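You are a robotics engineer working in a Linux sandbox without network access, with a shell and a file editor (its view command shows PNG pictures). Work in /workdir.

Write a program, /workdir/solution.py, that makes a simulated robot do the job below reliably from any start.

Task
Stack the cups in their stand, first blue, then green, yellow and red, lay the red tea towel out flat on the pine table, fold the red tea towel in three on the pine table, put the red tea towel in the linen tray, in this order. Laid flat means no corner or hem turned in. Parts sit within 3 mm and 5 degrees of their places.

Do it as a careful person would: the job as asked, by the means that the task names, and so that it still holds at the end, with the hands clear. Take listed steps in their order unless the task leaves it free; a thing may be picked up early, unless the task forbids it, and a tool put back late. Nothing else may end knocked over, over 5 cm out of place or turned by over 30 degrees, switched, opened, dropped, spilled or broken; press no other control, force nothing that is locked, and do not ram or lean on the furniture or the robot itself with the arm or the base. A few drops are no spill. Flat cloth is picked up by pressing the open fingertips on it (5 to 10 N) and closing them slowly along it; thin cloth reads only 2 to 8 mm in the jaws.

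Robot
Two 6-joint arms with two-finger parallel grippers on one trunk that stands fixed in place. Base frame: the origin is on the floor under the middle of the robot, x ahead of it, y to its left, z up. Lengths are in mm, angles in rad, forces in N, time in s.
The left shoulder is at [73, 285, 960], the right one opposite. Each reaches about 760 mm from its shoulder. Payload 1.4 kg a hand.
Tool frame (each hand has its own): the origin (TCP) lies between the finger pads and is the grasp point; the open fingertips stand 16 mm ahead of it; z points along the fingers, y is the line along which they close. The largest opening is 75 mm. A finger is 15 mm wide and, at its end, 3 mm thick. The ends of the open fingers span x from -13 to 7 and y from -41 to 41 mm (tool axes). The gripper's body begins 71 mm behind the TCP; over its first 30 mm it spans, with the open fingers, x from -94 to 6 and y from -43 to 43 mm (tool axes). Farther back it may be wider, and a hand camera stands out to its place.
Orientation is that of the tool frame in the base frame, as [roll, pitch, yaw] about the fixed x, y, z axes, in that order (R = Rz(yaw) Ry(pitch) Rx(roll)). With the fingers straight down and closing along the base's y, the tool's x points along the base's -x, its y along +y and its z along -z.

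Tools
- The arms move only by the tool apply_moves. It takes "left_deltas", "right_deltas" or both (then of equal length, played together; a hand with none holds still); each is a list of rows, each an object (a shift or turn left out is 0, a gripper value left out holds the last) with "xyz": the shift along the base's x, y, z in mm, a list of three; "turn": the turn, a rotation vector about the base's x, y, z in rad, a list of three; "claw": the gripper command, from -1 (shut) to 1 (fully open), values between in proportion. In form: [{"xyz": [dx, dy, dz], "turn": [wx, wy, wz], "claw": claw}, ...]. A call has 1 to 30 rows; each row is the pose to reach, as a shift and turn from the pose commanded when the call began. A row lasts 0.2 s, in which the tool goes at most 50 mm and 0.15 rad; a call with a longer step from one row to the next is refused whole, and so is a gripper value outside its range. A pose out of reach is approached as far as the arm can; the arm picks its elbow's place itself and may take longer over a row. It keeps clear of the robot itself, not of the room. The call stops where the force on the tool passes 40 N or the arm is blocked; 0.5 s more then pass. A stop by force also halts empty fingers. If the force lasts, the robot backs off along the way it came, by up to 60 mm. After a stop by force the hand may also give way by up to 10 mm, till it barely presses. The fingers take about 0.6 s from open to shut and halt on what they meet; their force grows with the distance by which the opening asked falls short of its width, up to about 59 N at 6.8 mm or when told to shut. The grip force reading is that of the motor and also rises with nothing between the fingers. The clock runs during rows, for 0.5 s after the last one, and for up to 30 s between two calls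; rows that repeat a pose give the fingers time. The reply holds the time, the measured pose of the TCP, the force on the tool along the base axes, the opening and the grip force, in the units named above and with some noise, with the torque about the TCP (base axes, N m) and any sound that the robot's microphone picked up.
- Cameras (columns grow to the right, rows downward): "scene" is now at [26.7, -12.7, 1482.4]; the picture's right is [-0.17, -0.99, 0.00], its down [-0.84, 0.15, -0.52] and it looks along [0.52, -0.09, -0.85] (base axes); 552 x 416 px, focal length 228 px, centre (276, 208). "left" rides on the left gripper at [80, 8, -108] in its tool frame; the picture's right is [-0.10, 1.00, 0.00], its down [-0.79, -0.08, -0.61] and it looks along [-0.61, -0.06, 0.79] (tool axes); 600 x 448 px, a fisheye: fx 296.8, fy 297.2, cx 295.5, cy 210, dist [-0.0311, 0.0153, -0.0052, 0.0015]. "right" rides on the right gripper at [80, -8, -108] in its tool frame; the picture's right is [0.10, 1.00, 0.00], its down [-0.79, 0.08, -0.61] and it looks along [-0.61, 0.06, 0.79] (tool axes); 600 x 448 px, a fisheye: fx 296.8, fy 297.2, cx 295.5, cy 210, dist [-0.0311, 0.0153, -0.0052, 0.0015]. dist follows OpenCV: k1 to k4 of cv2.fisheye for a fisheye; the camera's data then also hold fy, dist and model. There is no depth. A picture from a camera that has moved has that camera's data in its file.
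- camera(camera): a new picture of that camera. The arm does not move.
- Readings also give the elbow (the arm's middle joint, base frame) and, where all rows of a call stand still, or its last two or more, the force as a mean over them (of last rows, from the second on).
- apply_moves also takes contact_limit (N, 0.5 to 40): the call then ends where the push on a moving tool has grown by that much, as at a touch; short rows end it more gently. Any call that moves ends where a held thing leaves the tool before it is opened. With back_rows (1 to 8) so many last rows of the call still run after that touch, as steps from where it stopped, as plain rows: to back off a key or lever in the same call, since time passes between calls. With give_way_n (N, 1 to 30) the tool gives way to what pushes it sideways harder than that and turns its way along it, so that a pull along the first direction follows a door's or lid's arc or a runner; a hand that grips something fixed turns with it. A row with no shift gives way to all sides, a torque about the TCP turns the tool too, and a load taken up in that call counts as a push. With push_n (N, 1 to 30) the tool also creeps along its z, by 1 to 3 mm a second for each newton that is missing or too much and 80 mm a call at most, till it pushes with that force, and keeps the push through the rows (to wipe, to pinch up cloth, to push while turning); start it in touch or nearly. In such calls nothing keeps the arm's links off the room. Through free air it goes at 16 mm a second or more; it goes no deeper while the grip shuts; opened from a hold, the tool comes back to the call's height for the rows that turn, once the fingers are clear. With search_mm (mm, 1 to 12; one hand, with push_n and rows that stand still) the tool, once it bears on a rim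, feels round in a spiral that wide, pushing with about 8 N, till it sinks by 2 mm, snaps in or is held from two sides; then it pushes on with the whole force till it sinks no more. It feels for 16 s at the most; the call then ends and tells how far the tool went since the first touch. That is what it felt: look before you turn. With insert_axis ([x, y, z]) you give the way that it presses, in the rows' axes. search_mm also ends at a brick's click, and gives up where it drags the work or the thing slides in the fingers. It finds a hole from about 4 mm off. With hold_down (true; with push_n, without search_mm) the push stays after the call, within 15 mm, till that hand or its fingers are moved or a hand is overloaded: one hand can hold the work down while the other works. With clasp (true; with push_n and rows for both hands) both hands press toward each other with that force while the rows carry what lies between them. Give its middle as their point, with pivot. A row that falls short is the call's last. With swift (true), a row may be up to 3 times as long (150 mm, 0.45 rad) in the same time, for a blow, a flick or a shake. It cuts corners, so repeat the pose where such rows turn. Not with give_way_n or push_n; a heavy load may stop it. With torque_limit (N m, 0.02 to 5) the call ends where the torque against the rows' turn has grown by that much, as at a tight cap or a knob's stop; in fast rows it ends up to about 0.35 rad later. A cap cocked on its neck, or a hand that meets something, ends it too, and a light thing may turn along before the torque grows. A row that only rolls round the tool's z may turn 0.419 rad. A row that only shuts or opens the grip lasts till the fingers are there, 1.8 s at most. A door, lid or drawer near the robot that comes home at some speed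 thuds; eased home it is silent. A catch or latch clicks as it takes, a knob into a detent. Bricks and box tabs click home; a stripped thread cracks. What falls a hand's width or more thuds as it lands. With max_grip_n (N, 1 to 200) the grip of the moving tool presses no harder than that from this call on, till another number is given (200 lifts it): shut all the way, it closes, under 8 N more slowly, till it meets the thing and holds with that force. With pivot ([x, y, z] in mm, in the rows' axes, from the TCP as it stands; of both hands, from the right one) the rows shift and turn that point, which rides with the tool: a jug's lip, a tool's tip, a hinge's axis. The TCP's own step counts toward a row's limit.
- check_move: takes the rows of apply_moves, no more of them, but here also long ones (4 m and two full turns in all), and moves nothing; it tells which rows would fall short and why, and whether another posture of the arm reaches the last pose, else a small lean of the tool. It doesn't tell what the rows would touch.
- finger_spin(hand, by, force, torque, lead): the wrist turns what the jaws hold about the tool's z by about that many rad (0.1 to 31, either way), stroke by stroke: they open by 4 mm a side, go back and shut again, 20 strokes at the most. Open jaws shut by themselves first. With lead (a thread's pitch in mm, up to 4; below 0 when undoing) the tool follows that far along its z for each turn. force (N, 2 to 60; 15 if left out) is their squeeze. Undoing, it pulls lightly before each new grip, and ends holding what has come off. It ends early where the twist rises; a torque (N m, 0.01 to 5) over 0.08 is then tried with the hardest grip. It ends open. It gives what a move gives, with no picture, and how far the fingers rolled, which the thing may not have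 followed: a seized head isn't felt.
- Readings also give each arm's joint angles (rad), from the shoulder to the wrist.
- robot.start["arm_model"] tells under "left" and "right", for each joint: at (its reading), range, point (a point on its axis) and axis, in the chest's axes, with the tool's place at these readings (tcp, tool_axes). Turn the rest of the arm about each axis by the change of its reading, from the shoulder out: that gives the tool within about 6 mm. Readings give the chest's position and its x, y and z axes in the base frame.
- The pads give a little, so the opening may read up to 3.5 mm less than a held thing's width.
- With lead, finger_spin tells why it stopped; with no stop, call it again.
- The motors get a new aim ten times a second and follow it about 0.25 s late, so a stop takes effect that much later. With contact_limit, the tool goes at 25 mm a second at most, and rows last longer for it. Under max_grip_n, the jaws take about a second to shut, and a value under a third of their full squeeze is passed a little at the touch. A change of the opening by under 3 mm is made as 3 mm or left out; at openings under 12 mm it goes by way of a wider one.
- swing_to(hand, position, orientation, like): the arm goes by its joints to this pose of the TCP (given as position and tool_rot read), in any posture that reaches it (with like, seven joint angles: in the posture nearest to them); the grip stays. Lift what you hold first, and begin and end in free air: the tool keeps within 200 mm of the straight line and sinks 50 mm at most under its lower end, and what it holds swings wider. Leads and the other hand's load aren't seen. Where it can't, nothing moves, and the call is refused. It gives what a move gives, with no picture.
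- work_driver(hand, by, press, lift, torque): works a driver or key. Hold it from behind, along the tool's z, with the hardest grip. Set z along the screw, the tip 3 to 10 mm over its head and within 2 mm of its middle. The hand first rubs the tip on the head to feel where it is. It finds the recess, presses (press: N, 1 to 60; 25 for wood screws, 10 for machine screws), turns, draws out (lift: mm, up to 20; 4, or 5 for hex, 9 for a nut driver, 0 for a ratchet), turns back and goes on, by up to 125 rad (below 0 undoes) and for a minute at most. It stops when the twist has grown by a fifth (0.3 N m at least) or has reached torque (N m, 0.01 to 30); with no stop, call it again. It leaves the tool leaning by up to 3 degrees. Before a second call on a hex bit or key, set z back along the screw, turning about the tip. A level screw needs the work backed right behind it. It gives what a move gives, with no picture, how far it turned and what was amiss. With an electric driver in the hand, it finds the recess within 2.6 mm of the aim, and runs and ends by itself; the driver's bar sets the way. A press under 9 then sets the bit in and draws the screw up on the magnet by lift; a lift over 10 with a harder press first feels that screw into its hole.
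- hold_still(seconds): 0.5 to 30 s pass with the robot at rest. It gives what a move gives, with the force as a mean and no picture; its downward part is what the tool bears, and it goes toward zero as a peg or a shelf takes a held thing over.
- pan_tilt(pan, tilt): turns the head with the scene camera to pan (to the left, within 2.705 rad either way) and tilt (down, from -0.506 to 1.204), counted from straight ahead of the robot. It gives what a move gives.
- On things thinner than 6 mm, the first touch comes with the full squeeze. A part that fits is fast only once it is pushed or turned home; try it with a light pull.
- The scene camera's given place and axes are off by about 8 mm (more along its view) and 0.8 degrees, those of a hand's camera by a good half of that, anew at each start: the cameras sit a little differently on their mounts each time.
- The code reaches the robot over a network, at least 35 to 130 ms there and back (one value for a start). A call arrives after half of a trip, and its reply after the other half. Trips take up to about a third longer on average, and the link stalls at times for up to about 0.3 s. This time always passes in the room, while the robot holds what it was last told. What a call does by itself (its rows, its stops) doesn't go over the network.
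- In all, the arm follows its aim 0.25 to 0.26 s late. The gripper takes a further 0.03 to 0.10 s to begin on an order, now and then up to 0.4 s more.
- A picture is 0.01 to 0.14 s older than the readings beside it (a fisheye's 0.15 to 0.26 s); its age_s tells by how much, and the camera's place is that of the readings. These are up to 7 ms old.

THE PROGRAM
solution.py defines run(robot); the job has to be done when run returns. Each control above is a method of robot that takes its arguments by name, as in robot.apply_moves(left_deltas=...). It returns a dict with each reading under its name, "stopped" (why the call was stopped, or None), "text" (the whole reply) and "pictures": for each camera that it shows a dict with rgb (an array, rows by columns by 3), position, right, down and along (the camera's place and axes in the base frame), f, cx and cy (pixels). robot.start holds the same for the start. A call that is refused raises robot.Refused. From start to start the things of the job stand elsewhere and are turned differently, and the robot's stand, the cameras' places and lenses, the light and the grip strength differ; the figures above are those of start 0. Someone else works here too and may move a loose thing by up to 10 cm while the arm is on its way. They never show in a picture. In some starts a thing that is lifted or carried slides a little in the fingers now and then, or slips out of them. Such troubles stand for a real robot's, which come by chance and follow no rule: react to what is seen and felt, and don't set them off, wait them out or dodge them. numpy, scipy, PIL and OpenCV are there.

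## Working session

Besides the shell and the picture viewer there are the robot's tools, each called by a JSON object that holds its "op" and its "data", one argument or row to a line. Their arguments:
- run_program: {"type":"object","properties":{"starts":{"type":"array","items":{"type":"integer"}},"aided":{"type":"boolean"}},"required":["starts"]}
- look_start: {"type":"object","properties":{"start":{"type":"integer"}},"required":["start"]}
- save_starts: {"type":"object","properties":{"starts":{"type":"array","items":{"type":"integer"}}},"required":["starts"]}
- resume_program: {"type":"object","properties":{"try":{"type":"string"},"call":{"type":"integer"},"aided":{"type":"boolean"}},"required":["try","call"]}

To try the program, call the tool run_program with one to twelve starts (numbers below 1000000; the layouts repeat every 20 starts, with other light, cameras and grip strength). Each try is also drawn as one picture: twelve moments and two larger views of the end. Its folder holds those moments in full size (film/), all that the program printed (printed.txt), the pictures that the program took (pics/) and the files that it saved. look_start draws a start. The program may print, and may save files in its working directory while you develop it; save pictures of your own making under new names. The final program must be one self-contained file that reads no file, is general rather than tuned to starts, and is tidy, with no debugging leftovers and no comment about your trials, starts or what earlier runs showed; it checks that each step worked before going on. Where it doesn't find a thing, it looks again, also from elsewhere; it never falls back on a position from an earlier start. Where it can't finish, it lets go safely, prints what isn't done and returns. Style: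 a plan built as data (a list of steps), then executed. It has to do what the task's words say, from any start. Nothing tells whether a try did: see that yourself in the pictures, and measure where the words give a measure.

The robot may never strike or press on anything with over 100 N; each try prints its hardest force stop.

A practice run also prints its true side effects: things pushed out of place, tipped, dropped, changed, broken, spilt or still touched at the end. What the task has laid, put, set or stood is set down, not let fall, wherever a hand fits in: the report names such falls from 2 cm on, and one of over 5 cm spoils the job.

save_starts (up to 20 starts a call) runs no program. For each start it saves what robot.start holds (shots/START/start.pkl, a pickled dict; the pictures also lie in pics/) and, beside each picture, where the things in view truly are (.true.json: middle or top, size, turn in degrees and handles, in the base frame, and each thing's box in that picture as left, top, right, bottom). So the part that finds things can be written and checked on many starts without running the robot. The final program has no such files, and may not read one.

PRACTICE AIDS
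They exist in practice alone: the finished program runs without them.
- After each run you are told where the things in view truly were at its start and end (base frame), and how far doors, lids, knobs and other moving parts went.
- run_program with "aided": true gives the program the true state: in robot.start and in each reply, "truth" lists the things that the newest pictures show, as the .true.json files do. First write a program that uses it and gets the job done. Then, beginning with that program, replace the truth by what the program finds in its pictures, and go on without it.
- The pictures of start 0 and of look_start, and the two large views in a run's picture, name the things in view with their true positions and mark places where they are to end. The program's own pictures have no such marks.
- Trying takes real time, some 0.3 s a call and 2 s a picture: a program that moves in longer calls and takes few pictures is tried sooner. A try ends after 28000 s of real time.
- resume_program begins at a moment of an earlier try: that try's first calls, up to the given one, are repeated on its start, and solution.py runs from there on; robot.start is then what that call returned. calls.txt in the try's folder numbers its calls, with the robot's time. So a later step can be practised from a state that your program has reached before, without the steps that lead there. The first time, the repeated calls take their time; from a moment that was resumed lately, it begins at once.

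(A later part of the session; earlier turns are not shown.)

```bash
cd /workdir; cat src/f_motion.py src/g_worker.py src/e_room.py
```

```text
# ---------------------------------------------------------------- motion

ROW_SHIFT, ROW_TURN, CALL_ROWS = 48.0, 0.145, 30


def reading(reply, hand):
    return (np.array(reply[hand + "_position"], float),
            Rotation.from_euler("xyz", reply[hand + "_tool_rot"]).as_matrix())


class Arm:
    """One arm's state. Joint angles are as read; poses are in the world."""

    def __init__(self, hand, reply, calibration):
        self.hand, self.calibration = hand, calibration
        self.aim = reading(reply, hand)
        self.lag = {1: JOINT_FRICTION.copy(), -1: -JOINT_FRICTION}
        self.claw = 1.0
        self.yaw = inverse(hand, *self.aim)[0]
        self.read(reply)
        self.goal = self.q

    def drag(self, motor, play):
        """The arm follows the shoulder's upright joint only once the play in it is used up."""
        self.yaw = np.clip(self.yaw, motor - play, motor + play)

    def read(self, reply):
        self.reading = reading(reply, self.hand)
        self.q = inverse(self.hand, *self.reading)
        self.drag(self.q[0], SHOULDER_PLAY)
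        self.q[0] = self.yaw
        self.opening = float(reply[self.hand + "_opening"])
        self.force = np.array(reply[self.hand + "_contact_force"], float)

    def pose_at(self, q):
        return self.calibration.pose(self.hand, q)

    @property
    def pose(self):
        return self.pose_at(self.q)

    def solve(self, pose):
        return self.calibration.readings(self.hand, pose)

    def reaches(self, pose, margin=0.03):
        return joint_margin(self.solve(pose)) > margin

    def line(self, poses, step):
        """Joint angles along straight lines through the poses, from where the arm was last sent."""
        track, last = [], self.pose_at(self.goal)
        for pose in poses:
            count = max(length(pose[0] - last[0]) / step, length(turn_of(pose[1] @ last[1].T)) * 250 / step)
            track += [self.solve(between(last, pose, t)) for t in np.linspace(0, 1, int(count) + 2)[1:]]
            last = pose
        return track

    def aims(self, track):
        """Joint aims that make the joints follow the track in spite of their friction."""
        aims, at, way = [], self.q.copy(), np.zeros(6)
        lead = inverse(self.hand, *self.aim) - self.q
        for q in track:
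            moves = np.abs(q - at) > 0.0006
            way = np.where(moves, np.sign(q - at), way)
            at = np.where(moves, q, at)
            lead = np.where(way > 0, self.lag[1], np.where(way < 0, self.lag[-1], lead))
            aims.append(np.clip(at + lead, JOINT_LOW - [0, 0, 0.1, 0, 0, 0] + 0.004, JOINT_HIGH - 0.004))
        return aims, way

    def learn(self, way):
        """Updates each joint's lag from where it came to rest."""
        lag = inverse(self.hand, *self.aim) - self.q
        for sign in (1, -1):
            change = np.where(way == sign, np.clip(lag - self.lag[sign], -0.015, 0.015), 0)
            self.lag[sign] = np.clip(self.lag[sign] + change, -0.06, 0.06)
            self.lag[-sign] = self.lag[-sign] + 0.5 * change
        middle = (self.lag[1] + self.lag[-1]) / 2
        half = np.clip((self.lag[1] - self.lag[-1]) / 2, 0.4 * JOINT_FRICTION, 2.2 * JOINT_FRICTION)
        self.lag = {1: middle + half, -1: middle - half}


class Rig:
    """The robot: moves in world poses and takes calibrated pictures."""

    def __init__(self, robot):
        self.robot = robot
        self.calibration = Calibration()
        self.arms = {hand: Arm(hand, robot.start, self.calibration) for hand in HANDS}
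        self.stopped = None

    def read(self, reply):
        for arm in self.arms.values():
            arm.read(reply)
        self.stopped = reply["stopped"]

    def look(self, name):
        picture = self.robot.camera(camera=name)["pictures"][name]
        return self.calibration.finish(View(name, picture, self.arms.get(name)))

    def send(self, aims, claws=None, **options):
        """Plays lists of joint aims, one list for each hand that moves. False if it was cut short."""
        count = max(map(len, aims.values()))
        poses = {h: [self.arms[h].aim] + [forward(h, a[min(i, len(a) - 1)]) for i in range(count)]
                 for h, a in aims.items()}
        rows = []
        for i in range(count):
            parts = max(max(length(p[i + 1][0] - p[i][0]) / ROW_SHIFT,
                            length(turn_of(p[i + 1][1] @ p[i][1].T)) / ROW_TURN) for p in poses.values())
            for share in np.linspace(0, 1, int(parts) + 2)[1:]:
                rows.append({h: (between(p[i], p[i + 1], share),
                                 claws[h][min(i, len(claws[h]) - 1)] if claws and h in claws else None)
                             for h, p in poses.items()})
        for first in range(0, len(rows), CALL_ROWS):
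            if not self.call(rows[first:first + CALL_ROWS], options):
                return False
        return True

    def call(self, rows, options):
        deltas = {}
        for hand in rows[0]:
            for row in rows:
                self.arms[hand].drag(inverse(hand, *row[hand][0])[0], JOINT_FRICTION[0])
            position, axes = self.arms[hand].aim
            deltas[hand + "_deltas"] = [
                {"xyz": (pose[0] - position).tolist(), "turn": turn_of(pose[1] @ axes.T).tolist(),
                 **({} if claw is None else {"claw": float(claw)})} for pose, claw in (row[hand] for row in rows)]
        self.read(self.robot.apply_moves(**deltas, **options))
        short = False
        for hand, (pose, claw) in rows[-1].items():
            arm = self.arms[hand]
            arm.aim, arm.claw = pose, arm.claw if claw is None else claw
            short = short or np.abs(inverse(hand, *pose) - arm.q).max() > 0.2
        if self.stopped or short:
            for hand in rows[0]:
                self.resume(self.arms[hand])
        return not (self.stopped or short)

    def resume(self, arm):
        """After a stop the robot's own aim is unknown: a swing to where the arm is sets it anew."""
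        position, axes = arm.reading
        arm.aim, arm.goal = (position, axes), arm.q
        stopped = self.stopped
        try:
            self.read(self.robot.swing_to(hand=arm.hand, position=position.tolist(),
                                          orientation=Rotation.from_matrix(axes).as_euler("xyz").tolist()))
        except self.robot.Refused:
            pass
        self.stopped = stopped

    def follow(self, tracks, claws=None, free=True):
        """Moves along joint tracks; free tells that nothing but friction holds the hands back."""
        planned = {hand: self.arms[hand].aims(track + track[-1:]) for hand, track in tracks.items()}
        for hand, track in tracks.items():
            self.arms[hand].goal = track[-1]
        done = self.send({hand: aims for hand, (aims, _) in planned.items()}, claws)
        if done and free:
            for hand, (_, way) in planned.items():
                self.arms[hand].learn(way)
        return done

    def move(self, hand, *poses, step=28.0, claw=None, free=True):
        """Straight lines through the poses, step mm a row."""
        return self.follow({hand: self.arms[hand].line(poses, step)}, None if claw is None else {hand: [claw]}, free)

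    def settle(self, hand, tolerance=1.2, tries=3):
        """Corrects what friction left between the arm and its goal."""
        arm = self.arms[hand]
        for _ in range(tries):
            (position, axes), (goal, goal_axes) = arm.pose, arm.pose_at(arm.goal)
            if length(position - goal) < tolerance and length(turn_of(axes @ goal_axes.T)) < 0.008 * tolerance:
                return
            self.follow({hand: [arm.goal]})


# ---------------------------------------------------------------- looking round and getting about

SURVEY = (((300, -330, 1000), 0, 15), ((340, -290, 875), 0, 25), ((330, -300, 1120), 0, 40), ((470, -300, 990), 0, 48),
          ((390, -260, 975), 55, 20), ((370, -380, 975), -50, 15), ((300, -170, 975), 20, 0))
PARK = ((250, -450, 980), -35, 12)
LIMB = 42.0 * np.array([[0, 0, -1], [0.8, 0, -0.6], [-0.8, 0, -0.6], [0, 0.8, -0.6], [0, -0.8, -0.6]])


def sided(hand, position, yaw, lean):
    """A pose given for the right hand, in degrees, or its mirror image for the left."""
    side = 1 if hand == "right" else -1
    return np.array(position, float) * [1, side, 1], tool(side * deg(yaw), deg(lean))


def shifted(pose, shift):
    return pose[0] + shift, pose[1]


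def within_limits(q):
    return np.clip(q, JOINT_LOW + 0.04, JOINT_HIGH - 0.04)


def joint_line(hand, start, end):
    way = length(forward(hand, end)[0] - forward(hand, start)[0])
    return list(np.linspace(start, end, int(max(np.abs(end - start).max() / 0.11, way / 36)) + 2)[1:])


class Worker:
    """Keeps track of the room and takes the hands through it."""

    def __init__(self, robot):
        self.rig = Rig(robot)
        self.arms = self.rig.arms
        self.room = None

    def tour(self, hands, poses):
        """Pictures of the hands' cameras from poses that lie above everything on the table."""
        views = []
        for pose in poses:
            goals = {hand: self.arms[hand].solve(sided(hand, *pose)) for hand in hands}
            self.rig.follow({hand: joint_line(hand, self.arms[hand].goal, within_limits(q)) for hand, q in goals.items()})
            views += [self.rig.look(hand) for hand in hands]
        return views

    def calibrate(self):
        views = self.tour(HANDS, SURVEY + (PARK,))
        self.rig.read(self.rig.robot.pan_tilt(pan=0.0, tilt=1.02))
        scene = self.rig.look("scene")
        table = best_rectangle(scene, scene.features(), np.array([510.0, 0.0]), (420, 720), TABLE_HALF, TABLE_Z,
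                               deg(np.arange(-8, 8.1, 1)))
        self.rig.calibration.solve(views + [scene], table)
        self.room = Room(table)
        self.take_stock(views + [scene])

    def take_stock(self, views):
        """Finds all things in the views, of which the last is the scene camera's."""
        room, table = self.room, self.room.table
        room.board, room.tray = find_board(views[-1], table), find_tray(views[-1], table)
        for colour in CUP_CHROMA:
            cup = find_cup(colour, views, table)
            if cup:
                room.cups[colour] = cup
        room.find_heap(views)
        room.stand = find_stand(views, table, [cup.world(CUP_BODY) for cup in room.cups.values()])

    def check_stock(self, view):
        """Follows the things that may have been moved since they were last seen."""
        room = self.room
        room.tray = find_tray(view, room.table, 0.85) or room.tray

    def body_points(self, hand, q, points):
        """World points of the hand, of what it holds (points, in tool axes) and of the forearm."""
        elbow, wrist, centre = chain(hand, q)[0][2:5] + self.rig.calibration.shift[hand]
        arm = np.vstack([np.linspace(centre, wrist, 4), np.linspace(wrist, elbow, 10)])
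        return np.vstack([carried(self.arms[hand].pose_at(q), points), (arm[:, None] + LIMB).reshape(-1, 3)])

    def fits(self, hand, pose, heights, points, gap=4.0, margin=0.07):
        """Whether the hand reaches a pose and has room there."""
        q = self.arms[hand].solve(pose)
        return joint_margin(q) > margin and self.room.clearance(heights, self.body_points(hand, q, points)) > gap

    def route(self, hand, pose, without=(), load=None):
        """Joint track that rises, crosses as low as is clear, and comes down on the pose."""
        arm = self.arms[hand]
        heights, points = self.room.heights(without, 16.0), hand_points(75.0)
        points = points if load is None else np.vstack([points, load])
        ends = arm.pose_at(arm.goal), pose
        for level in np.arange(min(end[0][2] for end in ends), 1150, 12.0):
            lifts = [[within_limits(arm.solve((at_height(position, z), axes)))
                      for z in np.linspace(position[2], max(position[2], level), int(max(level - position[2], 0) / 24) + 2)]
                     for position, axes in ends]
            across = [lifts[0][-1]] + joint_line(hand, lifts[0][-1], lifts[1][-1])
            fine = np.linspace(across[0], across[-1], 3 * len(across))
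            if all(self.room.clearance(heights, self.body_points(hand, q, points)) > 12 for q in fine):
                return lifts[0][1:] + across + lifts[1][::-1]
        raise Failure("no free way for the %s hand" % hand)

    def travel(self, hand, pose, without=(), load=None, claw=None):
        return self.rig.follow({hand: self.route(hand, pose, without, load)}, None if claw is None else {hand: [claw]})

    def grip(self, hand, claw):
        """Works the fingers with the arm at rest; returns the opening."""
        self.rig.call([{hand: (self.arms[hand].aim, claw)}] * 3, {})
        return self.arms[hand].opening


# ---------------------------------------------------------------- free space

CELL, HEAP_TOP = 4.0, 84.0
MOUNT_FRONT, MOUNT_TOP, ROOM_LEFT = 140.0, 925.0, 660.0
CUP_HULL = np.vstack([rings(((12, 0), (22, 0), (27, 7), (27, 46), (14, 46)), 36), HANDLE_LINE + [2.5, 0, 2.5]])


@lru_cache(maxsize=None)
def hand_points(opening):
    """Points all over the hand, in tool axes."""
    points = np.vstack([lattice(part, 10.0) for part in gripper_parts(opening)])
    return points[np.unique(np.round(points / 5), axis=0, return_index=True)[1]]


def carried(pose, points):
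    return pose[0] + points @ pose[1].T


def cloth_mask(view):
    """1 where the picture shows red things, the towel's pale stripes included."""
    if "cloth" not in view.scores:
        red = cv2.morphologyEx((redness(view) > 0.2).astype(np.uint8), cv2.MORPH_OPEN, np.ones((2, 2), np.uint8))
        size = 15 if view.fisheye else 7
        red = cv2.morphologyEx(red, cv2.MORPH_CLOSE, cv2.getStructuringElement(cv2.MORPH_ELLIPSE, (size, size)))
        view.scores["cloth"] = red.astype(np.float32)
    return view.scores["cloth"]


class Room:
    """Where the things on the table are, and the space that they leave for the hands."""

    def __init__(self, table):
        self.table, self.board, self.tray, self.stand = table, None, None, None
        self.cups = {}
        self.grid = Slab(np.array([450.0, 0.0]), 0.0, np.array([500.0, 850.0]), TABLE_Z).grid(CELL)
        self.heap = np.zeros(self.grid.shape[:2])

    def cells(self, points):
        index = np.round((points[..., :2] - self.grid[0, 0, :2]) / CELL).astype(int)
        return tuple(np.moveaxis(np.clip(index, 0, np.array(self.heap.shape) - 1), -1, 0))

    def floor(self, points):
        """Height of the table, the board or the tray's floor under points."""
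        on_board, in_tray = (slab is not None and slab.outside(points) < 0 for slab in (self.board, self.tray))
        return np.where(on_board, BOARD_TOP, np.where(in_tray, TRAY_FLOOR, TABLE_Z))

    def heights(self, without=(), margin=8.0):
        """Map of how high things stand, each widened by the margin."""
        heights = np.where(self.table.outside(self.grid) < 0, self.floor(self.grid), 0.0)
        heights[self.table.local(self.grid)[..., 0] > TABLE_HALF[0] + 10] = 2000
        heights[self.grid[..., 1] > ROOM_LEFT] = 2000
        heights[(self.grid[..., 0] < MOUNT_FRONT) & (np.abs(self.grid[..., 1]) < 400)] = MOUNT_TOP
        if self.tray and "tray" not in without:
            outside = self.tray.outside(self.grid)
            heights[outside < 6] = np.where(outside > -14, TRAY_TOP, TRAY_FLOOR)[outside < 6]
        if "towel" not in without:
            heights = np.maximum(heights, np.where(self.heap > 0, TABLE_Z + self.heap, 0))
        solids = [cup.world(CUP_HULL) for colour, cup in self.cups.items() if colour not in without]
        if self.stand and "stand" not in without:
            solids.append(self.stand.world(rings([(r, STAND_HEIGHT + 20 * (r < 30)) for r in range(4, 37, 4)], 72)))
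        for points in solids:
            np.maximum.at(heights, self.cells(points), points[:, 2])
        reach = int(round(margin / CELL))
        return cv2.dilate(heights, cv2.getStructuringElement(cv2.MORPH_ELLIPSE, (2 * reach + 1,) * 2))

    def clearance(self, heights, points):
        """How far the points stay above everything."""
        return float((points[..., 2] - heights[self.cells(points)]).min())

    def find_heap(self, views):
        """Carves the towel's heap out of the views, as a map of heights."""
        layers = np.arange(4.0, HEAP_TOP, 8.0)
        points = self.grid[None] + layers[:, None, None, None] * UP
        red = seen = 0
        for view in views:
            clear = view.clear.copy()
            for cup in self.cups.values():
                clear[view.cover(cup.world(CUP_HULL), 4)] = 0
            pixels = view.project(points)
            shown = sample(clear, pixels) > 0.99
            red, seen = red + shown * sample(cloth_mask(view), pixels), seen + shown
        solid = (red > 0.8 * seen) & (seen >= min(2, len(views))) & (self.table.outside(self.grid) < 30)
        heap = (solid * (layers[:, None, None] + 4)).max(0)
        self.heap = heap * largest(ndimage.binary_opening(heap > 0, iterations=2))


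def largest(mask):
    """The largest connected part of a mask, its holes filled."""
    labels, count = ndimage.label(mask)
    if not count:
        return mask > 0
    return ndimage.binary_fill_holes(labels == 1 + np.bincount(labels.ravel())[1:].argmax())
```

```bash
cd /workdir; cat src/h_cups.py; cat dev/harness.py dev/e12.py dev/e13.py dev/e3.py
```

```text
# ---------------------------------------------------------------- stacking the cups

HANDLE_GRIP = np.array([45.0, 0.0, 29.0]), tool(np.pi, deg(55))
HANDLE_OPENING, HANDLE_BACK, BODY_GRIP_HEIGHT = 36.0, 26.0, 33.0
HANDLE_WIDTHS, BODY_WIDTHS = (2.5, 10.0), (47.0, 59.0)
HOVER = STAND_HEIGHT + 12


def claw_for(opening):
    return min(opening / 37.5 - 1, 1.0)


def pose_on(body, grip):
    """World pose of a grip that is given in a body's axes."""
    return body.world(grip[0]), body.axes @ grip[1]


def grip_of(body, pose):
    return body.local(pose[0]), body.axes.T @ pose[1]


def body_in(pose, grip):
    """Where a body is that a hand at this pose holds by this grip."""
    axes = pose[1] @ grip[1].T
    return Body(pose[0] - axes @ grip[0], axes)


def load_of(grip):
    return (CUP_HULL - grip[0]) @ grip[1]


def upright(cup):
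    return Body(cup.world(23 * UP) - 23 * UP, rot_z(cup.yaw), cup.match)


class Stacker:
    """Puts cups into the stand. The wires leave room only for a cup held by its handle, so a cup
    whose handle is out of reach, or that stands in the hand's way, is first set down elsewhere."""

    def __init__(self, worker, hand="right"):
        self.worker, self.rig, self.hand = worker, worker.rig, hand
        self.arm = worker.arms[hand]
        self.stacked = []

    @property
    def room(self):
        return self.worker.room

    def seat(self, gap, height):
        """A cup on the stand's axis with its handle in the given gap between the wires."""
        stand = self.room.stand
        return Body(at_height(stand.position, TABLE_Z + height), rot_z(stand.yaw + gap * np.pi / 2))

    def seat_height(self):
        return STAND_FLOOR + CUP_PITCH * len(self.stacked)

    def way_in_free(self, gap, heights):
        poses = [pose_on(self.seat(gap, height), HANDLE_GRIP) for height in (self.seat_height() - 4, HOVER + 10)]
        poses += [shifted(pose, HANDLE_BACK * self.seat(gap, 0).axes[:, 0]) for pose in poses]
        return all(self.worker.fits(self.hand, pose, heights, hand_points(HANDLE_OPENING), 2.0) for pose in poses)

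    def in_the_way(self, gap, colour):
        """The things that keep the hand from lowering this cup through a gap; None if it is out of reach."""
        loose = set(self.room.cups) - set(self.stacked) - {colour} | {"towel"}
        fixed = {"stand", colour, *self.stacked}
        if not self.way_in_free(gap, self.room.heights(loose | fixed)):
            return None
        return [name for name in sorted(loose) if not self.way_in_free(gap, self.room.heights(loose - {name} | fixed, 12.0))]

    def choose_gap(self, colour):
        def cost(gap):
            blocking = self.in_the_way(gap, colour)
            if blocking is None:
                return np.inf
            handle = self.seat(gap, 0).axes[:, 0]
            turn = abs(wrap(bearing(-handle) - bearing(self.room.stand.position - SHOULDER[self.hand])))
            other = self.stacked and handle @ self.room.cups[self.stacked[-1]].axes[:, 0] < 0.7
            return 2 * turn + 0.5 * len(blocking) + 2 * ("towel" in blocking) + 3 * bool(other)

        gap = min(range(4), key=cost)
        if cost(gap) == np.inf:
            raise Failure("the stand is out of reach")
        return gap

    def handle_free(self, cup, heights):
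        """Whether the hand can come at the cup's handle and lift it."""
        pose = pose_on(cup, HANDLE_GRIP)
        poses = pose, shifted(pose, HANDLE_BACK * cup.axes[:, 0]), shifted(pose, 130 * UP)
        return cup.tilt < deg(6) and all(
            self.worker.fits(self.hand, pose, heights, hand_points(HANDLE_OPENING), 5.0, 0.12) for pose in poses)

    def body_grips(self, cup, heights):
        """Grips from above that keep the fingers off the handle and have room, the best first."""
        grips = []
        for turn, lean in product(deg([-40, -25, -10, 10, 25, 40, 130, 145, 160, 180, 200, 215, 230]), deg([0, 12, 24, 36, 45])):
            grip = BODY_GRIP_HEIGHT * UP, tool(turn, lean)
            pose = pose_on(cup, grip)
            if self.arm.reaches(shifted(pose, 55 * UP), 0.05) and self.worker.fits(self.hand, pose, heights, hand_points(75.0)):
                grips.append((lean + 0.2 * np.abs(self.arm.solve(pose)[4:]).sum(), grip))
        return [grip for _, grip in sorted(grips, key=lambda entry: entry[0])]

    def spots(self, colour, gap):
        """Flat, free places for a cup, well clear of the hand's way to the stand; the nearest first."""
        room, seat = self.room, self.seat(gap, 0)
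        spots = room.table.grid(20.0, 45.0).reshape(-1, 3)
        heights = room.heights({colour}, 52.0)
        free = heights[room.cells(spots)] <= TABLE_Z
        if room.board:
            spots[room.board.outside(spots) < -32, 2] = BOARD_TOP
            free |= (spots[:, 2] == BOARD_TOP) & (heights[room.cells(spots)] <= BOARD_TOP)
        along, aside = seat.local(spots)[:, :2].T
        free &= (length(spots - seat.position) > 130) & ((along < 0) | (along > 290) | (np.abs(aside) > 95))
        spots = spots[free & (length((spots - SHOULDER[self.hand])[:, :2]) < 580)]
        return spots[np.argsort(length(spots - room.cups[colour].position))]

    def plan_move(self, colour, gap):
        """A grip on the cup's body, and a place from where its handle can be taken."""
        cup, heights = self.room.cups[colour], self.room.heights({colour}, 12.0)
        grips = self.body_grips(cup, heights) or self.body_grips(cup, self.room.heights({colour}, 4.0))
        for turns in ((0, 25, -25), (50, -50, 75, -75)):
            for spot, turn in product(self.spots(colour, gap), deg(turns)):
                place = Body(spot, rot_z(bearing(SHOULDER[self.hand] - spot) + turn))
                if not self.handle_free(place, heights):
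                    continue
                for grip in grips:
                    pose = pose_on(place, grip)
                    if self.arm.reaches(shifted(pose, 45 * UP), 0.07) and self.worker.fits(self.hand, pose, heights, hand_points(75.0)):
                        return grip, place
        raise Failure("no way to take the %s cup" % colour)

    def see_cup(self, colour, doubt, least=0.55):
        """Measures a cup anew with the hand's camera; False if it is not where it was."""
        view, old = self.rig.look(self.hand), self.room.cups[colour]
        cup = fit_cup(old, colour, view, doubt, tilt=0.1 if doubt else 0.04)
        trace("see", colour, view, old, cup)
        if cup.match < least:
            return False
        self.room.cups[colour] = cup if cup.tilt > deg(5) else upright(cup)
        return True

    def holds(self, widths):
        return not self.rig.stopped and widths[0] < self.arm.opening < widths[1]

    def let_go(self, back=(0, 0, 0)):
        """Opens the hand and takes it up from where it is."""
        self.worker.grip(self.hand, max(self.arm.claw, claw_for(self.arm.opening + 30)))
        pose = shifted(self.arm.pose, back)
        self.rig.move(self.hand, pose, shifted(pose, 55 * UP), step=14.0)

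    def set_down(self, colour, grip, place):
        """Carries the cup to a place and stands it there; False if it was lost on the way."""
        pose = pose_on(place, grip)
        carried_there = self.worker.travel(self.hand, shifted(pose, 22 * UP), {colour}, load_of(grip))
        self.room.cups[colour] = place
        return carried_there and self.rig.move(self.hand, shifted(pose, -4 * UP), step=7.0, free=False)

    def move_cup(self, colour, gap):
        grip, place = self.plan_move(colour, gap)
        self.worker.travel(self.hand, shifted(pose_on(self.room.cups[colour], grip), 55 * UP), claw=1.0)
        if not self.see_cup(colour, 12.0):
            return False
        cup = self.room.cups[colour]
        pose = pose_on(cup, grip)
        self.rig.move(self.hand, shifted(pose, 40 * UP), pose, step=14.0)
        self.rig.settle(self.hand, 2.5, 1)
        grip = grip_of(cup, self.arm.pose)
        trace("grip", self.worker.grip(self.hand, -1.0))
        done = self.holds(BODY_WIDTHS) and self.set_down(colour, grip, place)
        trace("down", done, self.arm.opening, self.arm.pose[0] - pose_on(place, grip)[0])
        self.let_go()
        return done and self.see_cup(colour, 8.0)

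    def take_handle(self, colour):
        """Pinches the cup's handle and lifts it; returns the grip, or None."""
        def before():
            cup = upright(self.room.cups[colour])
            return shifted(pose_on(cup, HANDLE_GRIP), HANDLE_BACK * cup.axes[:, 0])

        self.worker.travel(self.hand, shifted(before(), 115 * UP), claw=1.0)
        if not self.see_cup(colour, 12.0):
            return None
        self.rig.move(self.hand, shifted(before(), 80 * UP), before(), step=20.0, claw=claw_for(HANDLE_OPENING))
        if not self.see_cup(colour, 0.0):
            return None
        cup = upright(self.room.cups[colour])
        self.rig.move(self.hand, pose_on(cup, HANDLE_GRIP), step=8.0)
        self.rig.settle(self.hand, 2.0, 2)
        grip = grip_of(cup, self.arm.pose)
        trace("pinch", self.worker.grip(self.hand, -1.0), grip[0])
        if not self.holds(HANDLE_WIDTHS):
            self.let_go(HANDLE_BACK * cup.axes[:, 0])
            return None
        self.rig.move(self.hand, shifted(self.arm.pose, 30 * UP), step=10.0)
        return grip[0] * [1, 0, 1], HANDLE_GRIP[1]

    def see_held(self, colour, grip, view):
        """The grip as the picture shows it, for the cup may have slid or tipped in the fingers."""
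        fits = []
        for pitch in deg([0, 9, -9, 20, -20, 32]):
            guess = body_in(view.tool, (grip[0], rot([0, pitch, 0]) @ grip[1]))
            fits.append(fit_body(guess, np.r_[2.5, 1.5, 2.0, 0.03, 0.05, 1e-4], [view], cup_marks(colour), (6.0, 3.0, 1.5), grip[0]))
            if fits[-1].match > 0.85:
                break
        cup = max(fits, key=lambda fit: fit.match)
        trace("held", grip_of(cup, view.tool)[0], np.degrees(turn_of(grip_of(cup, view.tool)[1] @ HANDLE_GRIP[1].T)), len(fits))
        return cup

    def see_stand(self, view, held, gap, doubt):
        """Measures the stand by its wires; False if it is not where it was. The lowest cup, which
        the ring in the base centres, tells the stand's distance better than a picture does."""
        hidden = [held.world(CUP_BODY)] + [self.room.cups[name].world(CUP_MOUTH) for name in self.stacked[-1:]]
        shifts = box(np.arange(-doubt, doubt + 0.1, 1.5), np.arange(-doubt, doubt + 0.1, 0.5), [0])
        stand = fit_wires(self.seat(gap, 0), [view], hidden, shifts, deg([0.0] if self.stacked else np.arange(-5, 5.1, 1.25)))
        trace("both", "", view, held, held, self.room.stand, stand)
        if stand.match < 0.15:
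            return False
        if self.stacked:
            off = stand.local(self.room.cups[self.stacked[0]].position)[0]
            stand.position = stand.world([off - np.clip(off, -0.7, 0.7), 0, 0])
        self.room.stand = Body(stand.position, stand.axes @ rot_z(-gap * np.pi / 2))
        return True

    def insert(self, colour, grip, gap):
        """Lowers the held cup between the wires; False if it was lost or could not go in."""
        def over(height, back=0.0):
            seat = self.seat(gap, height)
            return shifted(pose_on(seat, grip), back * seat.axes[:, 0])

        if not self.worker.travel(self.hand, over(HOVER), {colour}, load_of(grip)):
            return False
        for doubt in (9.0, 3.0, 3.0):
            view = self.rig.look(self.hand)
            held = self.see_held(colour, grip, view)
            if held.match < 0.5 or not self.see_stand(view, held, gap, doubt):
                return False
            grip = grip_of(held, view.tool)
            miss = self.seat(gap, HOVER).local(held.position)
            trace("miss", miss, np.degrees(held.tilt))
            if length(miss[:2]) < 2.5 and held.tilt < deg(2):
                break
            self.rig.move(self.hand, over(HOVER), step=8.0)
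        height = self.seat_height()
        if not self.rig.move(self.hand, over(HOVER - 25), over(height + 11), step=9.0):
            return False
        self.rig.settle(self.hand)
        trace("above", self.seat(gap, height + 11).local(body_in(self.arm.pose, grip).position))
        self.rig.move(self.hand, over(height - 3), step=4.0, free=False)
        for _ in range(3):
            miss = self.seat(gap, height).local(body_in(self.arm.pose, grip).position)
            trace("seated", miss, self.arm.force)
            if length(miss[:2]) < 1.2 and miss[2] < 3:
                break
            self.rig.follow({self.hand: [self.arm.goal]}, free=False)
        self.room.cups[colour] = Body(at_height(body_in(self.arm.pose, grip).position, TABLE_Z + height), self.seat(gap, 0).axes)
        self.worker.grip(self.hand, claw_for(HANDLE_OPENING))
        self.rig.move(self.hand, over(height, HANDLE_BACK), over(height + 60, HANDLE_BACK + 20), step=12.0)
        view = self.rig.look(self.hand)
        trace("see", colour, view, self.room.cups[colour], fit_cup(self.room.cups[colour], colour, view, 0.0, tilt=0.04))
        self.rig.move(self.hand, over(HOVER, HANDLE_BACK + 20), step=20.0)
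        self.stacked.append(colour)
        return True

    def stack(self, colour):
        for _ in range(8):
            gap = self.choose_gap(colour)
            blocking = self.in_the_way(gap, colour)
            trace("stack", colour, gap, blocking)
            if "towel" in blocking:
                raise Failure("towel in the way")
            if blocking or not self.handle_free(self.room.cups[colour], self.room.heights({colour})):
                if not self.move_cup((blocking + [colour])[0], gap):
                    self.search()
                continue
            grip = self.take_handle(colour)
            if grip is None:
                self.search()
                continue
            if self.insert(colour, grip, gap):
                return
            self.rig.look(self.hand); self.rig.look("scene")
            raise Failure("insert failed")

    def search(self):
        self.worker.travel(self.hand, sided(self.hand, *SURVEY[0]), claw=1.0)
        views = self.worker.tour([self.hand], SURVEY[3:] + (PARK,))
        for colour in set(CUP_CHROMA) - set(self.stacked):
            self.room.cups[colour] = find_cup(colour, views, self.room.table) or self.room.cups[colour]
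            trace("found", colour, self.room.cups[colour])

import pickle as _pk, os as _os, copy as _copy, sys as _sys, traceback as _tb
np.set_printoptions(precision=2,suppress=True,linewidth=200)
SPY=[None]
def _plain(x):
    if isinstance(x,(Body,Slab)): return (type(x).__name__,{k:_plain(v) for k,v in x.__dict__.items()})
    if isinstance(x,dict): return {k:_plain(v) for k,v in x.items()}
    return _copy.deepcopy(x)
def _unplain(x):
    if isinstance(x,tuple) and len(x)==2 and isinstance(x[0],str) and x[0] in('Body','Slab'): return globals()[x[0]](**x[1])
    if isinstance(x,dict): return {k:_unplain(v) for k,v in x.items()}
    return x
class Spy:
    """dev only: records every call, and the worker's state after it"""
    def __init__(s,robot):
        s._r=robot; s.start=robot.start; s.Refused=robot.Refused; s.log=[('start',{},robot.start)]; s.n=0; s.truth=robot.start.get('truth'); s.w=None; s.states={}; s.extra={}
        SPY[0]=s; s.file=open('trace.txt','w'); s.clock=0
    def snap(s):
        w=s.w
        if w is None or w.room is None: return
        s.states[s.n]=dict(cal=_plain(w.rig.calibration.__dict__),arms={h:_plain({k:v for k,v in a.__dict__.items() if k!='calibration'}) for h,a in w.arms.items()},
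            room=_plain({k:v for k,v in w.room.__dict__.items() if k not in('grid','heap')}),heap=np.nonzero(w.room.heap)+(w.room.heap[w.room.heap>0].astype(np.float32),),extra=_plain(s.extra))
    def __getattr__(s,name):
        f=getattr(s._r,name)
        def call(**kw):
            s.snap(); s.n+=1
            r=f(**kw); s.log.append((name,kw,r)); s.clock=r.get('clock',s.clock)
            if r.get('truth') and r.get('pictures'): s.truth=r['truth']
            if r.get('stopped'): trace('[stopped]',r['stopped'][:150])
            return r
        return call
    def save(s):
        s.snap(); _pk.dump(s.log,open('log.pkl','wb')); _pk.dump(s.states,open('states.pkl','wb')); s.file.close()
        if s.w and s.w.room: _pk.dump((s.w.rig.calibration.__dict__,s.w.room.table.__dict__),open('cal2.pkl','wb'))
def begin(robot,run=None,call=None):
    spy=Spy(robot)
    if run: spy.start=_pk.load(open('/workdir/runs/013_start12/log.pkl','rb'))[0][2] if 'left_position' not in robot.start else robot.start
    w=spy.w=Worker(spy)
    if run:
        st=_pk.load(open('/workdir/runs/%s/states.pkl'%run,'rb'))[call]; spy.n=call; spy.extra=_unplain(st['extra'])
        w.rig.calibration.__dict__.update(st['cal'])
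        for h in HANDS: w.arms[h].__dict__.update(st['arms'][h])
        room=_unplain(st['room']); w.room=Room(room['table']); w.room.__dict__.update(room); w.room.heap[st['heap'][:2]]=st['heap'][2]
        spy.log=[None]*call+spy.log
    return spy,w
def guarded(spy,f):
    try: f()
    except Failure as e: print('FAIL',e); trace('FAIL',e)
    except Exception: print(_tb.format_exc()[-1500:])
    finally: spy.save()
def T(name): return [t for t in SPY[0].truth or [] if name in t['name']]
def err(rig,h):
    a=rig.arms[h]; p,R=a.pose; g,G=a.pose_at(a.goal)
    return 'pos %s err %s rot %s F %s open %.1f'%(p.round(1),(p-g).round(1),np.degrees(turn_of(R@G.T)).round(1),a.force,a.opening)
def _dots(im,px,col,s=1,o=(0,0),r=1):
    for u in (np.asarray(px).reshape(-1,2)-o+.5)*s-.5:
        if np.all(np.abs(u)<5000): cv2.circle(im,tuple(np.round(u*8).astype(int)),int(r*8),col,-1,cv2.LINE_AA,3)
def _b(b): return '%s y%.0f t%.1f m%.2f'%(b.position.round(1),np.degrees(b.yaw),np.degrees(b.tilt),b.match)
def trace(tag,*a):
    n=SPY[0].n if SPY[0] else 0
    views=[x for x in a if isinstance(x,View)]
    print(n,'%.0fs'%SPY[0].clock,tag,*[_b(x) if isinstance(x,Body) else (str(x.round(1)).replace('\n','') if isinstance(x,np.ndarray) else round(x,2) if isinstance(x,float) else x) for x in a if not isinstance(x,View)],file=SPY[0].file,flush=True)
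    if views and tag in('see','both'):
        v=views[0]; im=cv2.resize(v.rgb[...,::-1],None,fx=2,fy=2,interpolation=cv2.INTER_CUBIC); B=[x for x in a if isinstance(x,Body)]
        _dots(im,outline(v,B[1].world(CUP_BODY),40)[1],(255,255,255),2); _dots(im,v.project(B[1].world(HANDLE_LINE)),(255,0,255),2); _dots(im,v.project(B[1].world(CUP_MOUTH[::3])),(255,255,0),2)
        if tag=='both': _dots(im,v.project(B[3].world(wire_points(np.arange(151,0,-10.)))),(255,0,255),2); _dots(im,v.project(B[3].world(STAND_DISC[:48:2])),(255,0,0),2)
        cv2.imwrite('t%03d_%s.jpg'%(n,tag),im[:600,200:1000])
START=int((_os.getcwd().split('start')[-1]).split('_')[0]) if 'start' in _os.getcwd() else int(_os.environ.get('V',0))
FAKE='fake' in _sys.argv[0]
def truth_text():
    t=T('towel') if SPY[0] else None
    if not t: return ''
    t=t[0]; c=np.array(t['own_corners'],float)
    return 'TRUE %.2f top %d %s sides %s'%(t['lies_open'],t['top_z'],str(c.round().astype(int).tolist()).replace(' ',''),length(c-np.roll(c,-1,0)).round().astype(int))
def run(robot):
    spy,w=begin(robot,'013_start12',27) if FAKE else begin(robot)
    def f():
        if not FAKE: w.calibrate()
        L=Launderer(w); o=L.spread(); print('flat')
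        L.fold(o); L.put_away(L.survey()); L.survey()
    guarded(spy,f)
def run(robot):
    spy,w=begin(robot,'022_start29',158)
    def f():
        L=Launderer(w); L.fold(L.survey()); L.put_away(L.survey()); L.survey(); w.rig.move('left',(at_height(w.room.tray.centre,900)-[-10,0,0],tool(0,0))); w.rig.look('left')
    guarded(spy,f)
def run(robot):
    spy=SPY[0]=Spy(robot); w=Worker(spy); s=Stacker(w)
    try:
        w.calibrate(); r=w.room
        _pk.dump((w.rig.calibration.__dict__,r.table.__dict__),open('cal2.pkl','wb'))
        for k,c in r.cups.items(): trace(k,c)
        trace('stand',r.stand,r.heap.max(),(r.heap>0).sum()*16)
        for c in CUP_CHROMA: s.stack(c)
        w.travel('right',sided('right',*PARK))
    except Failure as e: print('FAIL',e)
    finally: spy.save()
```

```bash
cd /workdir; cat src/d_things.py
```

```text
# ---------------------------------------------------------------- cups, stand, board and tray

CUP_CHROMA = {"blue": (-0.29, -0.5), "green": (-0.63, 0.63), "yellow": (0.3, 1.6), "red": (1.1, 0.25)}
NEUTRAL_CHROMA = np.array([0.12, 0.25])
CUP_RADIUS, CUP_HEIGHT, CUP_PITCH, HANDLE_TUBE = 27.0, 46.0, 39.0, 2.7
HANDLE_LINE = np.array([[r, 0, z] for r, z in ((29, 38.5), (33, 38.5), (37, 38.2), (41, 36.5), (43.5, 33), (44.3, 29),
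                                               (44.3, 25), (43.5, 21.5), (41, 18.3), (37, 16.8), (33, 16.5), (29, 16.5))])
STAND_RADIUS, STAND_FLOOR, STAND_HEIGHT, WIRE_RADIUS = 40.0, 6.0, 151.0, 2.0
WIRE_PROFILE = ((6.0, 32.0), (135.0, 32.0), (151.0, 36.5))
BOARD_HALF, BOARD_TOP = np.array([95.0, 90.0]), TABLE_Z + 8
TRAY_HALF, TRAY_FLOOR, TRAY_TOP = np.array([175.0, 100.0]), TABLE_Z + 6, TABLE_Z + 35


def rings(profile, count=48):
    """Points on a surface of revolution given as (radius, height) pairs."""
    angles = np.linspace(0, 2 * np.pi, count, endpoint=False)
    return np.vstack([np.c_[r * np.cos(angles), r * np.sin(angles), np.full(count, z)] for r, z in profile])


CUP_BODY = rings(((21.5, 0), (22.8, 1.3), (26, 7), (26.6, 8.5), (26.6, 45), (25.7, 46)))
CUP_MOUTH = rings(((24.3, 45.2),))
HANDLE_TURNS = deg(np.arange(0, 360, 2))
STAND_DISC = rings(((39.5, 0), (40, 1), (40, 4), (38, 6)))
TRAY_HULL = np.vstack([rings(((12, 2), (12, 34)), 16) + corner for corner in box((163, -163), (88, -88), [0])])


def wire_points(heights):
    """Points of the stand's four wires at the given heights, in the stand's axes."""
    radii = np.interp(heights, *np.transpose(WIRE_PROFILE))
    return np.array([heading(np.pi / 4 + k * np.pi / 2) * radii[:, None] + UP * heights[:, None] for k in range(4)])


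@dataclass
class Body:
    """A cup or the stand: the middle of its foot and its axes. A cup's x points to its handle,
    the stand's x to a gap between two wires. match is the share of its outline that was seen."""
    position: np.ndarray
    axes: np.ndarray = field(default_factory=lambda: np.eye(3))
    match: float = 0.0

    def world(self, points):
        return self.position + np.asarray(points, float) @ self.axes.T

    def local(self, points):
        return (points - self.position) @ self.axes

    @property
    def yaw(self):
        return bearing(self.axes[:, 0])

    @property
    def tilt(self):
        return float(np.arccos(np.clip(self.axes[2, 2], -1, 1)))


def colour_score(view, colour):
    """Per pixel, from 0 to 1: how much it looks like the glaze of that cup."""
    if colour not in view.scores:
        target = np.array(CUP_CHROMA[colour]) - NEUTRAL_CHROMA
        along, across = np.moveaxis((view.chroma - NEUTRAL_CHROMA) @ np.array([target, [target[1], -target[0]]]).T, 2, 0)
        view.scores[colour] = ramp((along - np.abs(across)) / (target @ target), 0.1, 0.7)
    return view.scores[colour]


def redness(view):
    return view.chroma[..., 0] - view.chroma[..., 1]


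def warmth(view):
    """Per pixel, 0 on grey things and 1 on the pine top or anything more colourful."""
    if "warmth" not in view.scores:
        grid = Slab(np.array([500.0, 0.0]), 0.0, np.array([200.0, 450.0]), TABLE_Z).grid(12.0)
        strength = length(view.chroma - [0.03, 0.06]).astype(np.float32)
        seen = view.look(strength, grid[view.sees(grid)])
        wood = np.clip(np.median(seen), 0.2, 0.45) if len(seen) > 50 else 0.37
        view.scores["warmth"] = ramp(strength / wood, 0.3, 0.95)
    return view.scores["warmth"]


def plan_of(views, image_of, grid, heights):
    """Plan view of the table: at each cell the least score over the heights, averaged over the views."""
    total, weight = 0, 1e-3
    for view in views:
        layers = [np.dstack([grid[..., :2], np.full(grid.shape[:2], z)]) for z in heights]
        seen = np.all([view.sees(layer) for layer in layers], 0) * unit(view.position - grid)[..., 2] ** 2
        total = total + seen * np.min([view.look(image_of(view), layer) for layer in layers], 0)
        weight = weight + seen
    return total / weight, weight > 0.05


def find_spot(plan, grid, inner, gap, outer):
    """The cell where a disc of high scores stands out most from the ring round it, and by how much."""
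    step = length(grid[1, 0] - grid[0, 0])
    span = np.arange(-int(outer / step), int(outer / step) + 1) * step
    radius = np.hypot(*np.meshgrid(span, span))
    disc, ring = radius <= inner, (radius >= gap) & (radius <= outer)
    contrast = cv2.filter2D(plan.astype(np.float32), -1, (disc / disc.sum() - ring / ring.sum()).astype(np.float32))
    index = np.unravel_index(contrast.argmax(), contrast.shape)
    return grid[index], float(contrast[index])


def outline(view, points, count):
    """Evenly spaced world points on the outline of a convex body, their pixels and outward normals."""
    pixels = view.project(points)
    order = cv2.convexHull(pixels.astype(np.float32), returnPoints=False).ravel()
    order = np.r_[order, order[0]]
    sides = np.diff(pixels[order], axis=0)
    way = np.r_[0, np.cumsum(length(sides))]
    spots = (np.arange(count) + 0.5) * way[-1] / count
    found = np.array([np.interp(spots, way, points[order, k]) for k in range(3)]).T
    tangents = unit(sides[np.searchsorted(way, spots) - 1])
    return found, view.project(found), np.c_[tangents[:, 1], -tangents[:, 0]]


def probe(pixels, normals, reach):
    offsets = np.arange(-reach, reach + 0.1, 0.25)
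    return offsets, pixels[:, None] + offsets[:, None] * normals[:, None]


def outline_marks(view, image, clear, points, reach, least=0.25, count=72):
    """Where the image drops across a convex body's outline: world points, pixels found, normals."""
    found, pixels, normals = outline(view, points, count)
    offsets, probes = probe(pixels, normals, reach)
    width = (1.2 + reach / 8) * normals[:, None]
    drop = sample(image, probes - width) - sample(image, probes + width)
    drop *= (sample(clear, probes - width) > 0.99) * (sample(clear, probes + width) > 0.99)
    offset, strength = strongest_step(drop, offsets)
    keep = (strength > least) & (sample(clear, pixels) > 0.99)
    return found[keep], (pixels + offset[:, None] * normals)[keep], normals[keep], (sample(clear, pixels) > 0.99).sum()


def fit_body(prior, spread, views, marks_of, reaches=(7.0, 4.0, 2.0, 1.5), pivot=None):
    """Moves a body till its model agrees with the marks found in the views.

    spread holds the prior's uncertainty along and about the body's own axes; reaches are in mm."""
    pivot = np.zeros(3) if pivot is None else pivot

    def moved(scaled):
        change = scaled * spread
        turn = rot(change[3:])
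        return Body(prior.world(change[:3] + pivot - turn @ pivot), prior.axes @ turn)

    def misses(scaled, marks):
        body = moved(scaled)
        return np.concatenate([((v.project(body.world(points)) - pixels) * normals).sum(1)
                               for v, (points, pixels, normals) in zip(views, marks)])

    def residuals(scaled, marks, scale):
        miss = misses(scaled, marks)
        return np.r_[scaled, 0.7 * np.sign(miss) * np.sqrt(np.log1p((miss / scale) ** 2))]

    scaled = np.zeros(6)
    for reach in reaches:
        body, marks, possible = moved(scaled), [], 0
        for view in views:
            size = view.focal[0] / length(body.position - view.position)
            points, pixels, normals, count = marks_of(view, body, max(2.0, reach * size))
            marks.append((body.local(points), pixels, normals))
            possible += count
        scaled = least_squares(residuals, scaled, args=(marks, max(0.7, reach / 3)), max_nfev=8).x
    body = moved(scaled)
    body.match = float((np.abs(misses(scaled, marks)) < max(1.5, 1.2 * size)).sum() / max(possible, 30))
    return body


def likeness(view, colour):
    """Per pixel, rising towards the colour of that cup; its steps show on any background."""
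    if (colour, "like") not in view.scores:
        view.scores[colour, "like"] = -length(view.chroma - CUP_CHROMA[colour]).astype(np.float32)
    return view.scores[colour, "like"]


def cup_marks(colour):
    """Marks on a cup's outline and on the edge of its shaded inside."""
    def marks(view, cup, reach):
        outer = outline_marks(view, likeness(view, colour), view.clear, cup.world(CUP_BODY), reach, 0.1, 48)
        if unit(view.position - cup.world(CUP_HEIGHT * UP)) @ cup.axes[:, 2] < 0.15:
            return outer
        inner = outline_marks(view, -view.light, view.clear, cup.world(CUP_MOUTH), min(reach, 5.0), 0.1)
        return [np.vstack(pair) for pair in zip(outer[:3], inner[:3])] + [outer[3] + inner[3]]
    return marks


def shift_to_mouth(cup, colour, view, doubt):
    """The cup moved level to where its mouth fits the picture best."""
    span = np.arange(-doubt, doubt + 0.1, 1.0)
    shifts = np.dstack(np.meshgrid(span, span, 0.0)).reshape(-1, 1, 3)

    def on_ring(image, radius):
        return view.look(image, cup.world(rings(((radius, CUP_HEIGHT),), 32)) + shifts)

    glaze, like = colour_score(view, colour), likeness(view, colour)
    step = np.clip(on_ring(view.light, 25.5) - on_ring(view.light, 21.5), -0.1, 0.3)
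    step += 0.5 * np.clip(on_ring(like, 25.0) - on_ring(like, 30.0), -0.1, 0.3) + 0.2 * on_ring(glaze, 21.5)
    best = (step * on_ring(view.clear, 25.0)).mean(1).argmax()
    return Body(cup.position + shifts[best, 0], cup.axes)


def handle_scores(cup, colour, view):
    """For each turn of the cup, how well its handle would lie on a thin strip in the picture."""
    size = view.focal[0] / length(cup.position - view.position)
    line = np.array([HANDLE_LINE[1:-1] @ rot_z(turn).T for turn in HANDLE_TURNS])
    points = cup.world(line).reshape(-1, 3)
    tangents = (np.gradient(line, axis=1) @ cup.axes.T).reshape(-1, 3)
    pixels, normals = view.normals(points, np.stack([unit(tangents), unit(tangents)], 1))
    aside = (HANDLE_TUBE * size * 1.3 + 1.5) * normals
    like = blur(likeness(view, colour), 0.4 + 0.6 * size)
    middle, left, right = (sample(like, pixels + side * aside, -9) for side in (0, 1, -1))
    ridge = np.clip(middle - (left + right) / 2 - 0.25 * np.abs(left - right), -0.05, 0.3)
    shown = sample(view.clear * ~view.cover(cup.world(CUP_BODY), int(1 + size)), pixels)
    before = view.look(view.clear * view.cover(cup.world(CUP_BODY)) * ~view.cover(cup.world(CUP_MOUTH), 2), points)
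    before *= (points - cup.position) @ cup.axes[:, :2] @ cup.local(view.position)[:2] > 0
    return ((shown + 0.5 * before) * (ridge - 0.03)).reshape(line.shape[:2]).mean(1) * min(size, 2.0)


def turn_to_handle(cup, scores):
    best = ndimage.gaussian_filter1d(scores, 1.5, mode="wrap").argmax()
    return Body(cup.position, cup.axes @ rot_z(HANDLE_TURNS[best]), cup.match)


def fit_cup(cup, colour, view, doubt=10.0, rise=3.0, tilt=0.06):
    """A cup's pose in one view, searched round the given one; its turn is kept."""
    cup = shift_to_mouth(cup, colour, view, doubt)
    spread = np.r_[4.0, 4.0, rise, tilt, tilt, 1e-4]
    return fit_body(cup, spread, [view], cup_marks(colour), (3.0, 2.0, 1.5), CUP_HEIGHT * UP)


def find_cup(colour, views, table):
    """A cup anywhere on the table, or None."""
    grid = table.grid(4.0, -30.0)
    plan, _ = plan_of(views, lambda view: colour_score(view, colour), grid, TABLE_Z + np.array([36, 48]))
    spot, contrast = find_spot(plan, grid, 24, 38, 52)
    if contrast < 0.15:
        return None
    rough = Body(at_height(spot, TABLE_Z + 3))
    views = [v for v in views if v.fisheye and v.sees(rough.world(CUP_BODY)).mean() > 0.8]
    fits = [(v, fit_cup(rough, colour, v, 14.0)) for v in views]
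    fits = [(v, cup) for v, cup in fits if cup.match > 0.4]
    if not fits:
        return rough
    weights = [length(v.position - rough.position) ** -4 for v, _ in fits]
    mouth = np.average([cup.world(CUP_HEIGHT * UP) for _, cup in fits], 0, weights)
    axis = unit(np.average([cup.axes[:, 2] for _, cup in fits], 0, weights))
    cup = Body(mouth - CUP_HEIGHT * axis, rot(np.cross(UP, axis)), max(cup.match for _, cup in fits))
    return turn_to_handle(cup, sum(handle_scores(fit, colour, v) for v, fit in fits))


def thin_things(view):
    """Per pixel, from 0 to 1: how much it stands out from the broad background, as a wire does."""
    if "thin" not in view.scores:
        off = np.log(view.rgb + np.float32(8)) - np.log(cv2.medianBlur(view.rgb, 25) + np.float32(8))
        off = blur(off, 0.7)
        contrast = np.abs(off.mean(2)) + 1.5 * np.abs(off[..., 0] - off[..., 2])
        view.scores["thin"] = ramp(cv2.morphologyEx(contrast, cv2.MORPH_CLOSE, np.ones((1, 3))), 0.05, 0.3)
    return view.scores["thin"]


def wire_scores(view, stands, clear):
    """For each candidate pose of the stand, how well its wires lie on thin things in the picture."""
    wires = wire_points(np.arange(18.0, STAND_HEIGHT, 5.0)).reshape(-1, 3)
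    points = np.array([stand.world(wires) for stand in stands])
    aside = unit(np.cross(stands[0].position - view.position, UP))
    pixel = length(stands[0].position - view.position) / view.focal[0]
    thin = thin_things(view)
    on = np.mean([view.look(thin, points + share * WIRE_RADIUS * aside) for share in (-0.6, 0, 0.6)], 0)
    off = np.minimum(*[view.look(thin, points + side * (WIRE_RADIUS + 2 * pixel) * aside) for side in (1, -1)])
    return ((on - off) * view.look(clear, points)).mean(1)


def clear_of(view, hidden):
    """1 where a picture shows neither the hand nor any of the convex point sets."""
    clear = view.clear.copy()
    for points in hidden:
        clear[view.cover(points, 3)] = 0
    return clear


def fit_wires(stand, views, hidden, shifts, turns):
    """The stand moved by the best of the shifts (in its own axes) and turns."""
    changes = list(product(shifts, turns))
    stands = [Body(stand.world(shift), stand.axes @ rot_z(turn)) for shift, turn in changes]
    scores = sum(wire_scores(view, stands, clear_of(view, hidden)) for view in views) / len(views)
    weights = np.exp((scores - scores.max()) / 0.006)
    best = stands[scores.argmax()]
    weights *= [abs(wrap(other.yaw - best.yaw)) < 0.15 for other in stands]
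    turn = np.average([wrap(other.yaw - best.yaw) for other in stands], 0, weights)
    return Body(np.average([other.position for other in stands], 0, weights), best.axes @ rot_z(turn), scores.max())


def fit_disc(stand, views, hidden, doubt):
    """The stand's place by the rim of its grey disc."""
    def marks(view, body, reach):
        return outline_marks(view, 1 - warmth(view), clear_of(view, hidden), body.world(STAND_DISC), reach)

    level = Body(at_height(stand.position, TABLE_Z), rot_z(stand.yaw))
    return fit_body(level, np.r_[doubt, doubt, 2.0, 1e-4, 1e-4, 1e-4], views, marks, (2.5 * doubt, doubt, 3.0, 2.0))


def find_stand(views, table, hidden=()):
    """The stand, by its grey disc, anywhere on the table; None if it is not seen."""
    grid = table.grid(3.0, 8.0)
    plan, seen = plan_of(views, lambda view: 1 - warmth(view), grid, [TABLE_Z + STAND_FLOOR])
    spot, contrast = find_spot(plan * seen, grid, 38, 45, 60)
    stand = Body(at_height(spot, TABLE_Z))
    views = [v for v in views if v.fisheye and v.sees(stand.world(STAND_DISC)).mean() > 0.7]
    if contrast < 0.15 or not views:
        return None
    views = sorted(views, key=lambda view: length(view.position - stand.position))[:5]
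    fits = [fit_disc(stand, [view], hidden, 6.0) for view in views]
    turns = deg(np.arange(0, 90, 1.5))
    scores = sum(wire_scores(view, [Body(fit.position, rot_z(turn)) for turn in turns], clear_of(view, hidden))
                 for view, fit in zip(views, fits))
    turn = turns[ndimage.gaussian_filter1d(scores, 1.5, mode="wrap").argmax()]
    return Body(np.median([fit.position for fit in fits], 0), rot_z(turn), np.median([fit.match for fit in fits]))


def find_slab(view, image, table, half, top):
    """The board or the tray: the rectangle of its size that the image fills best."""
    grid = table.grid(4.0, -40.0)
    plan = view.look(image, np.dstack([grid[..., :2], np.full(grid.shape[:2], top)])) * (table.outside(grid) < -6)
    span = np.arange(-55, 56) * 4.0
    cells = np.dstack(np.meshgrid(span, span, 0.0, indexing="ij"))
    best = (-np.inf, None)
    for yaw in deg(np.arange(-90, 90, 2)):
        outside = Slab(np.zeros(2), yaw, half, top).outside(cells)
        inner, ring = (outside < 0) & (outside > -25), (outside > 0) & (outside < 20)
        contrast = cv2.filter2D(plan.astype(np.float32), -1, (inner / inner.sum() - ring / ring.sum()).astype(np.float32))
        index = np.unravel_index(contrast.argmax(), contrast.shape)
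        if contrast[index] > best[0]:
            best = (contrast[index], Slab(grid[index][:2], table.yaw + yaw, half, top))
    return best[1] if best[0] > 0.25 else None


def find_board(view, table):
    return find_slab(view, 1 - warmth(view), table, BOARD_HALF, BOARD_TOP)


def find_tray(view, table, least=0.4):
    """The tray is darker than the pine round it, and brown; None if its outline is not clear."""
    grid = table.grid(8.0, 10.0)
    dark = ramp(np.percentile(view.look(view.light, grid), 60) - view.light, 0.2, 0.55)
    brown = 1 - ramp(length(view.chroma - [0.48, 0.49]), 0.25, 0.4)
    tray = find_slab(view, dark * brown, table, TRAY_HALF, (TRAY_FLOOR + TRAY_TOP) / 2)
    if tray is None:
        return None
    clear = view.clear * (redness(view) < 0.3)

    def marks(view, body, reach):
        return outline_marks(view, -view.light, clear, body.world(TRAY_HULL), reach, 0.15, 120)

    body = Body(at_height(tray.centre, TABLE_Z), rot_z(tray.yaw))
    body = fit_body(body, np.r_[10.0, 10.0, 1e-4, 1e-4, 1e-4, 0.05], [view], marks, (22.0, 14.0, 8.0))
    return Slab(body.position[:2], body.yaw, TRAY_HALF, TRAY_TOP) if body.match > least else None
```

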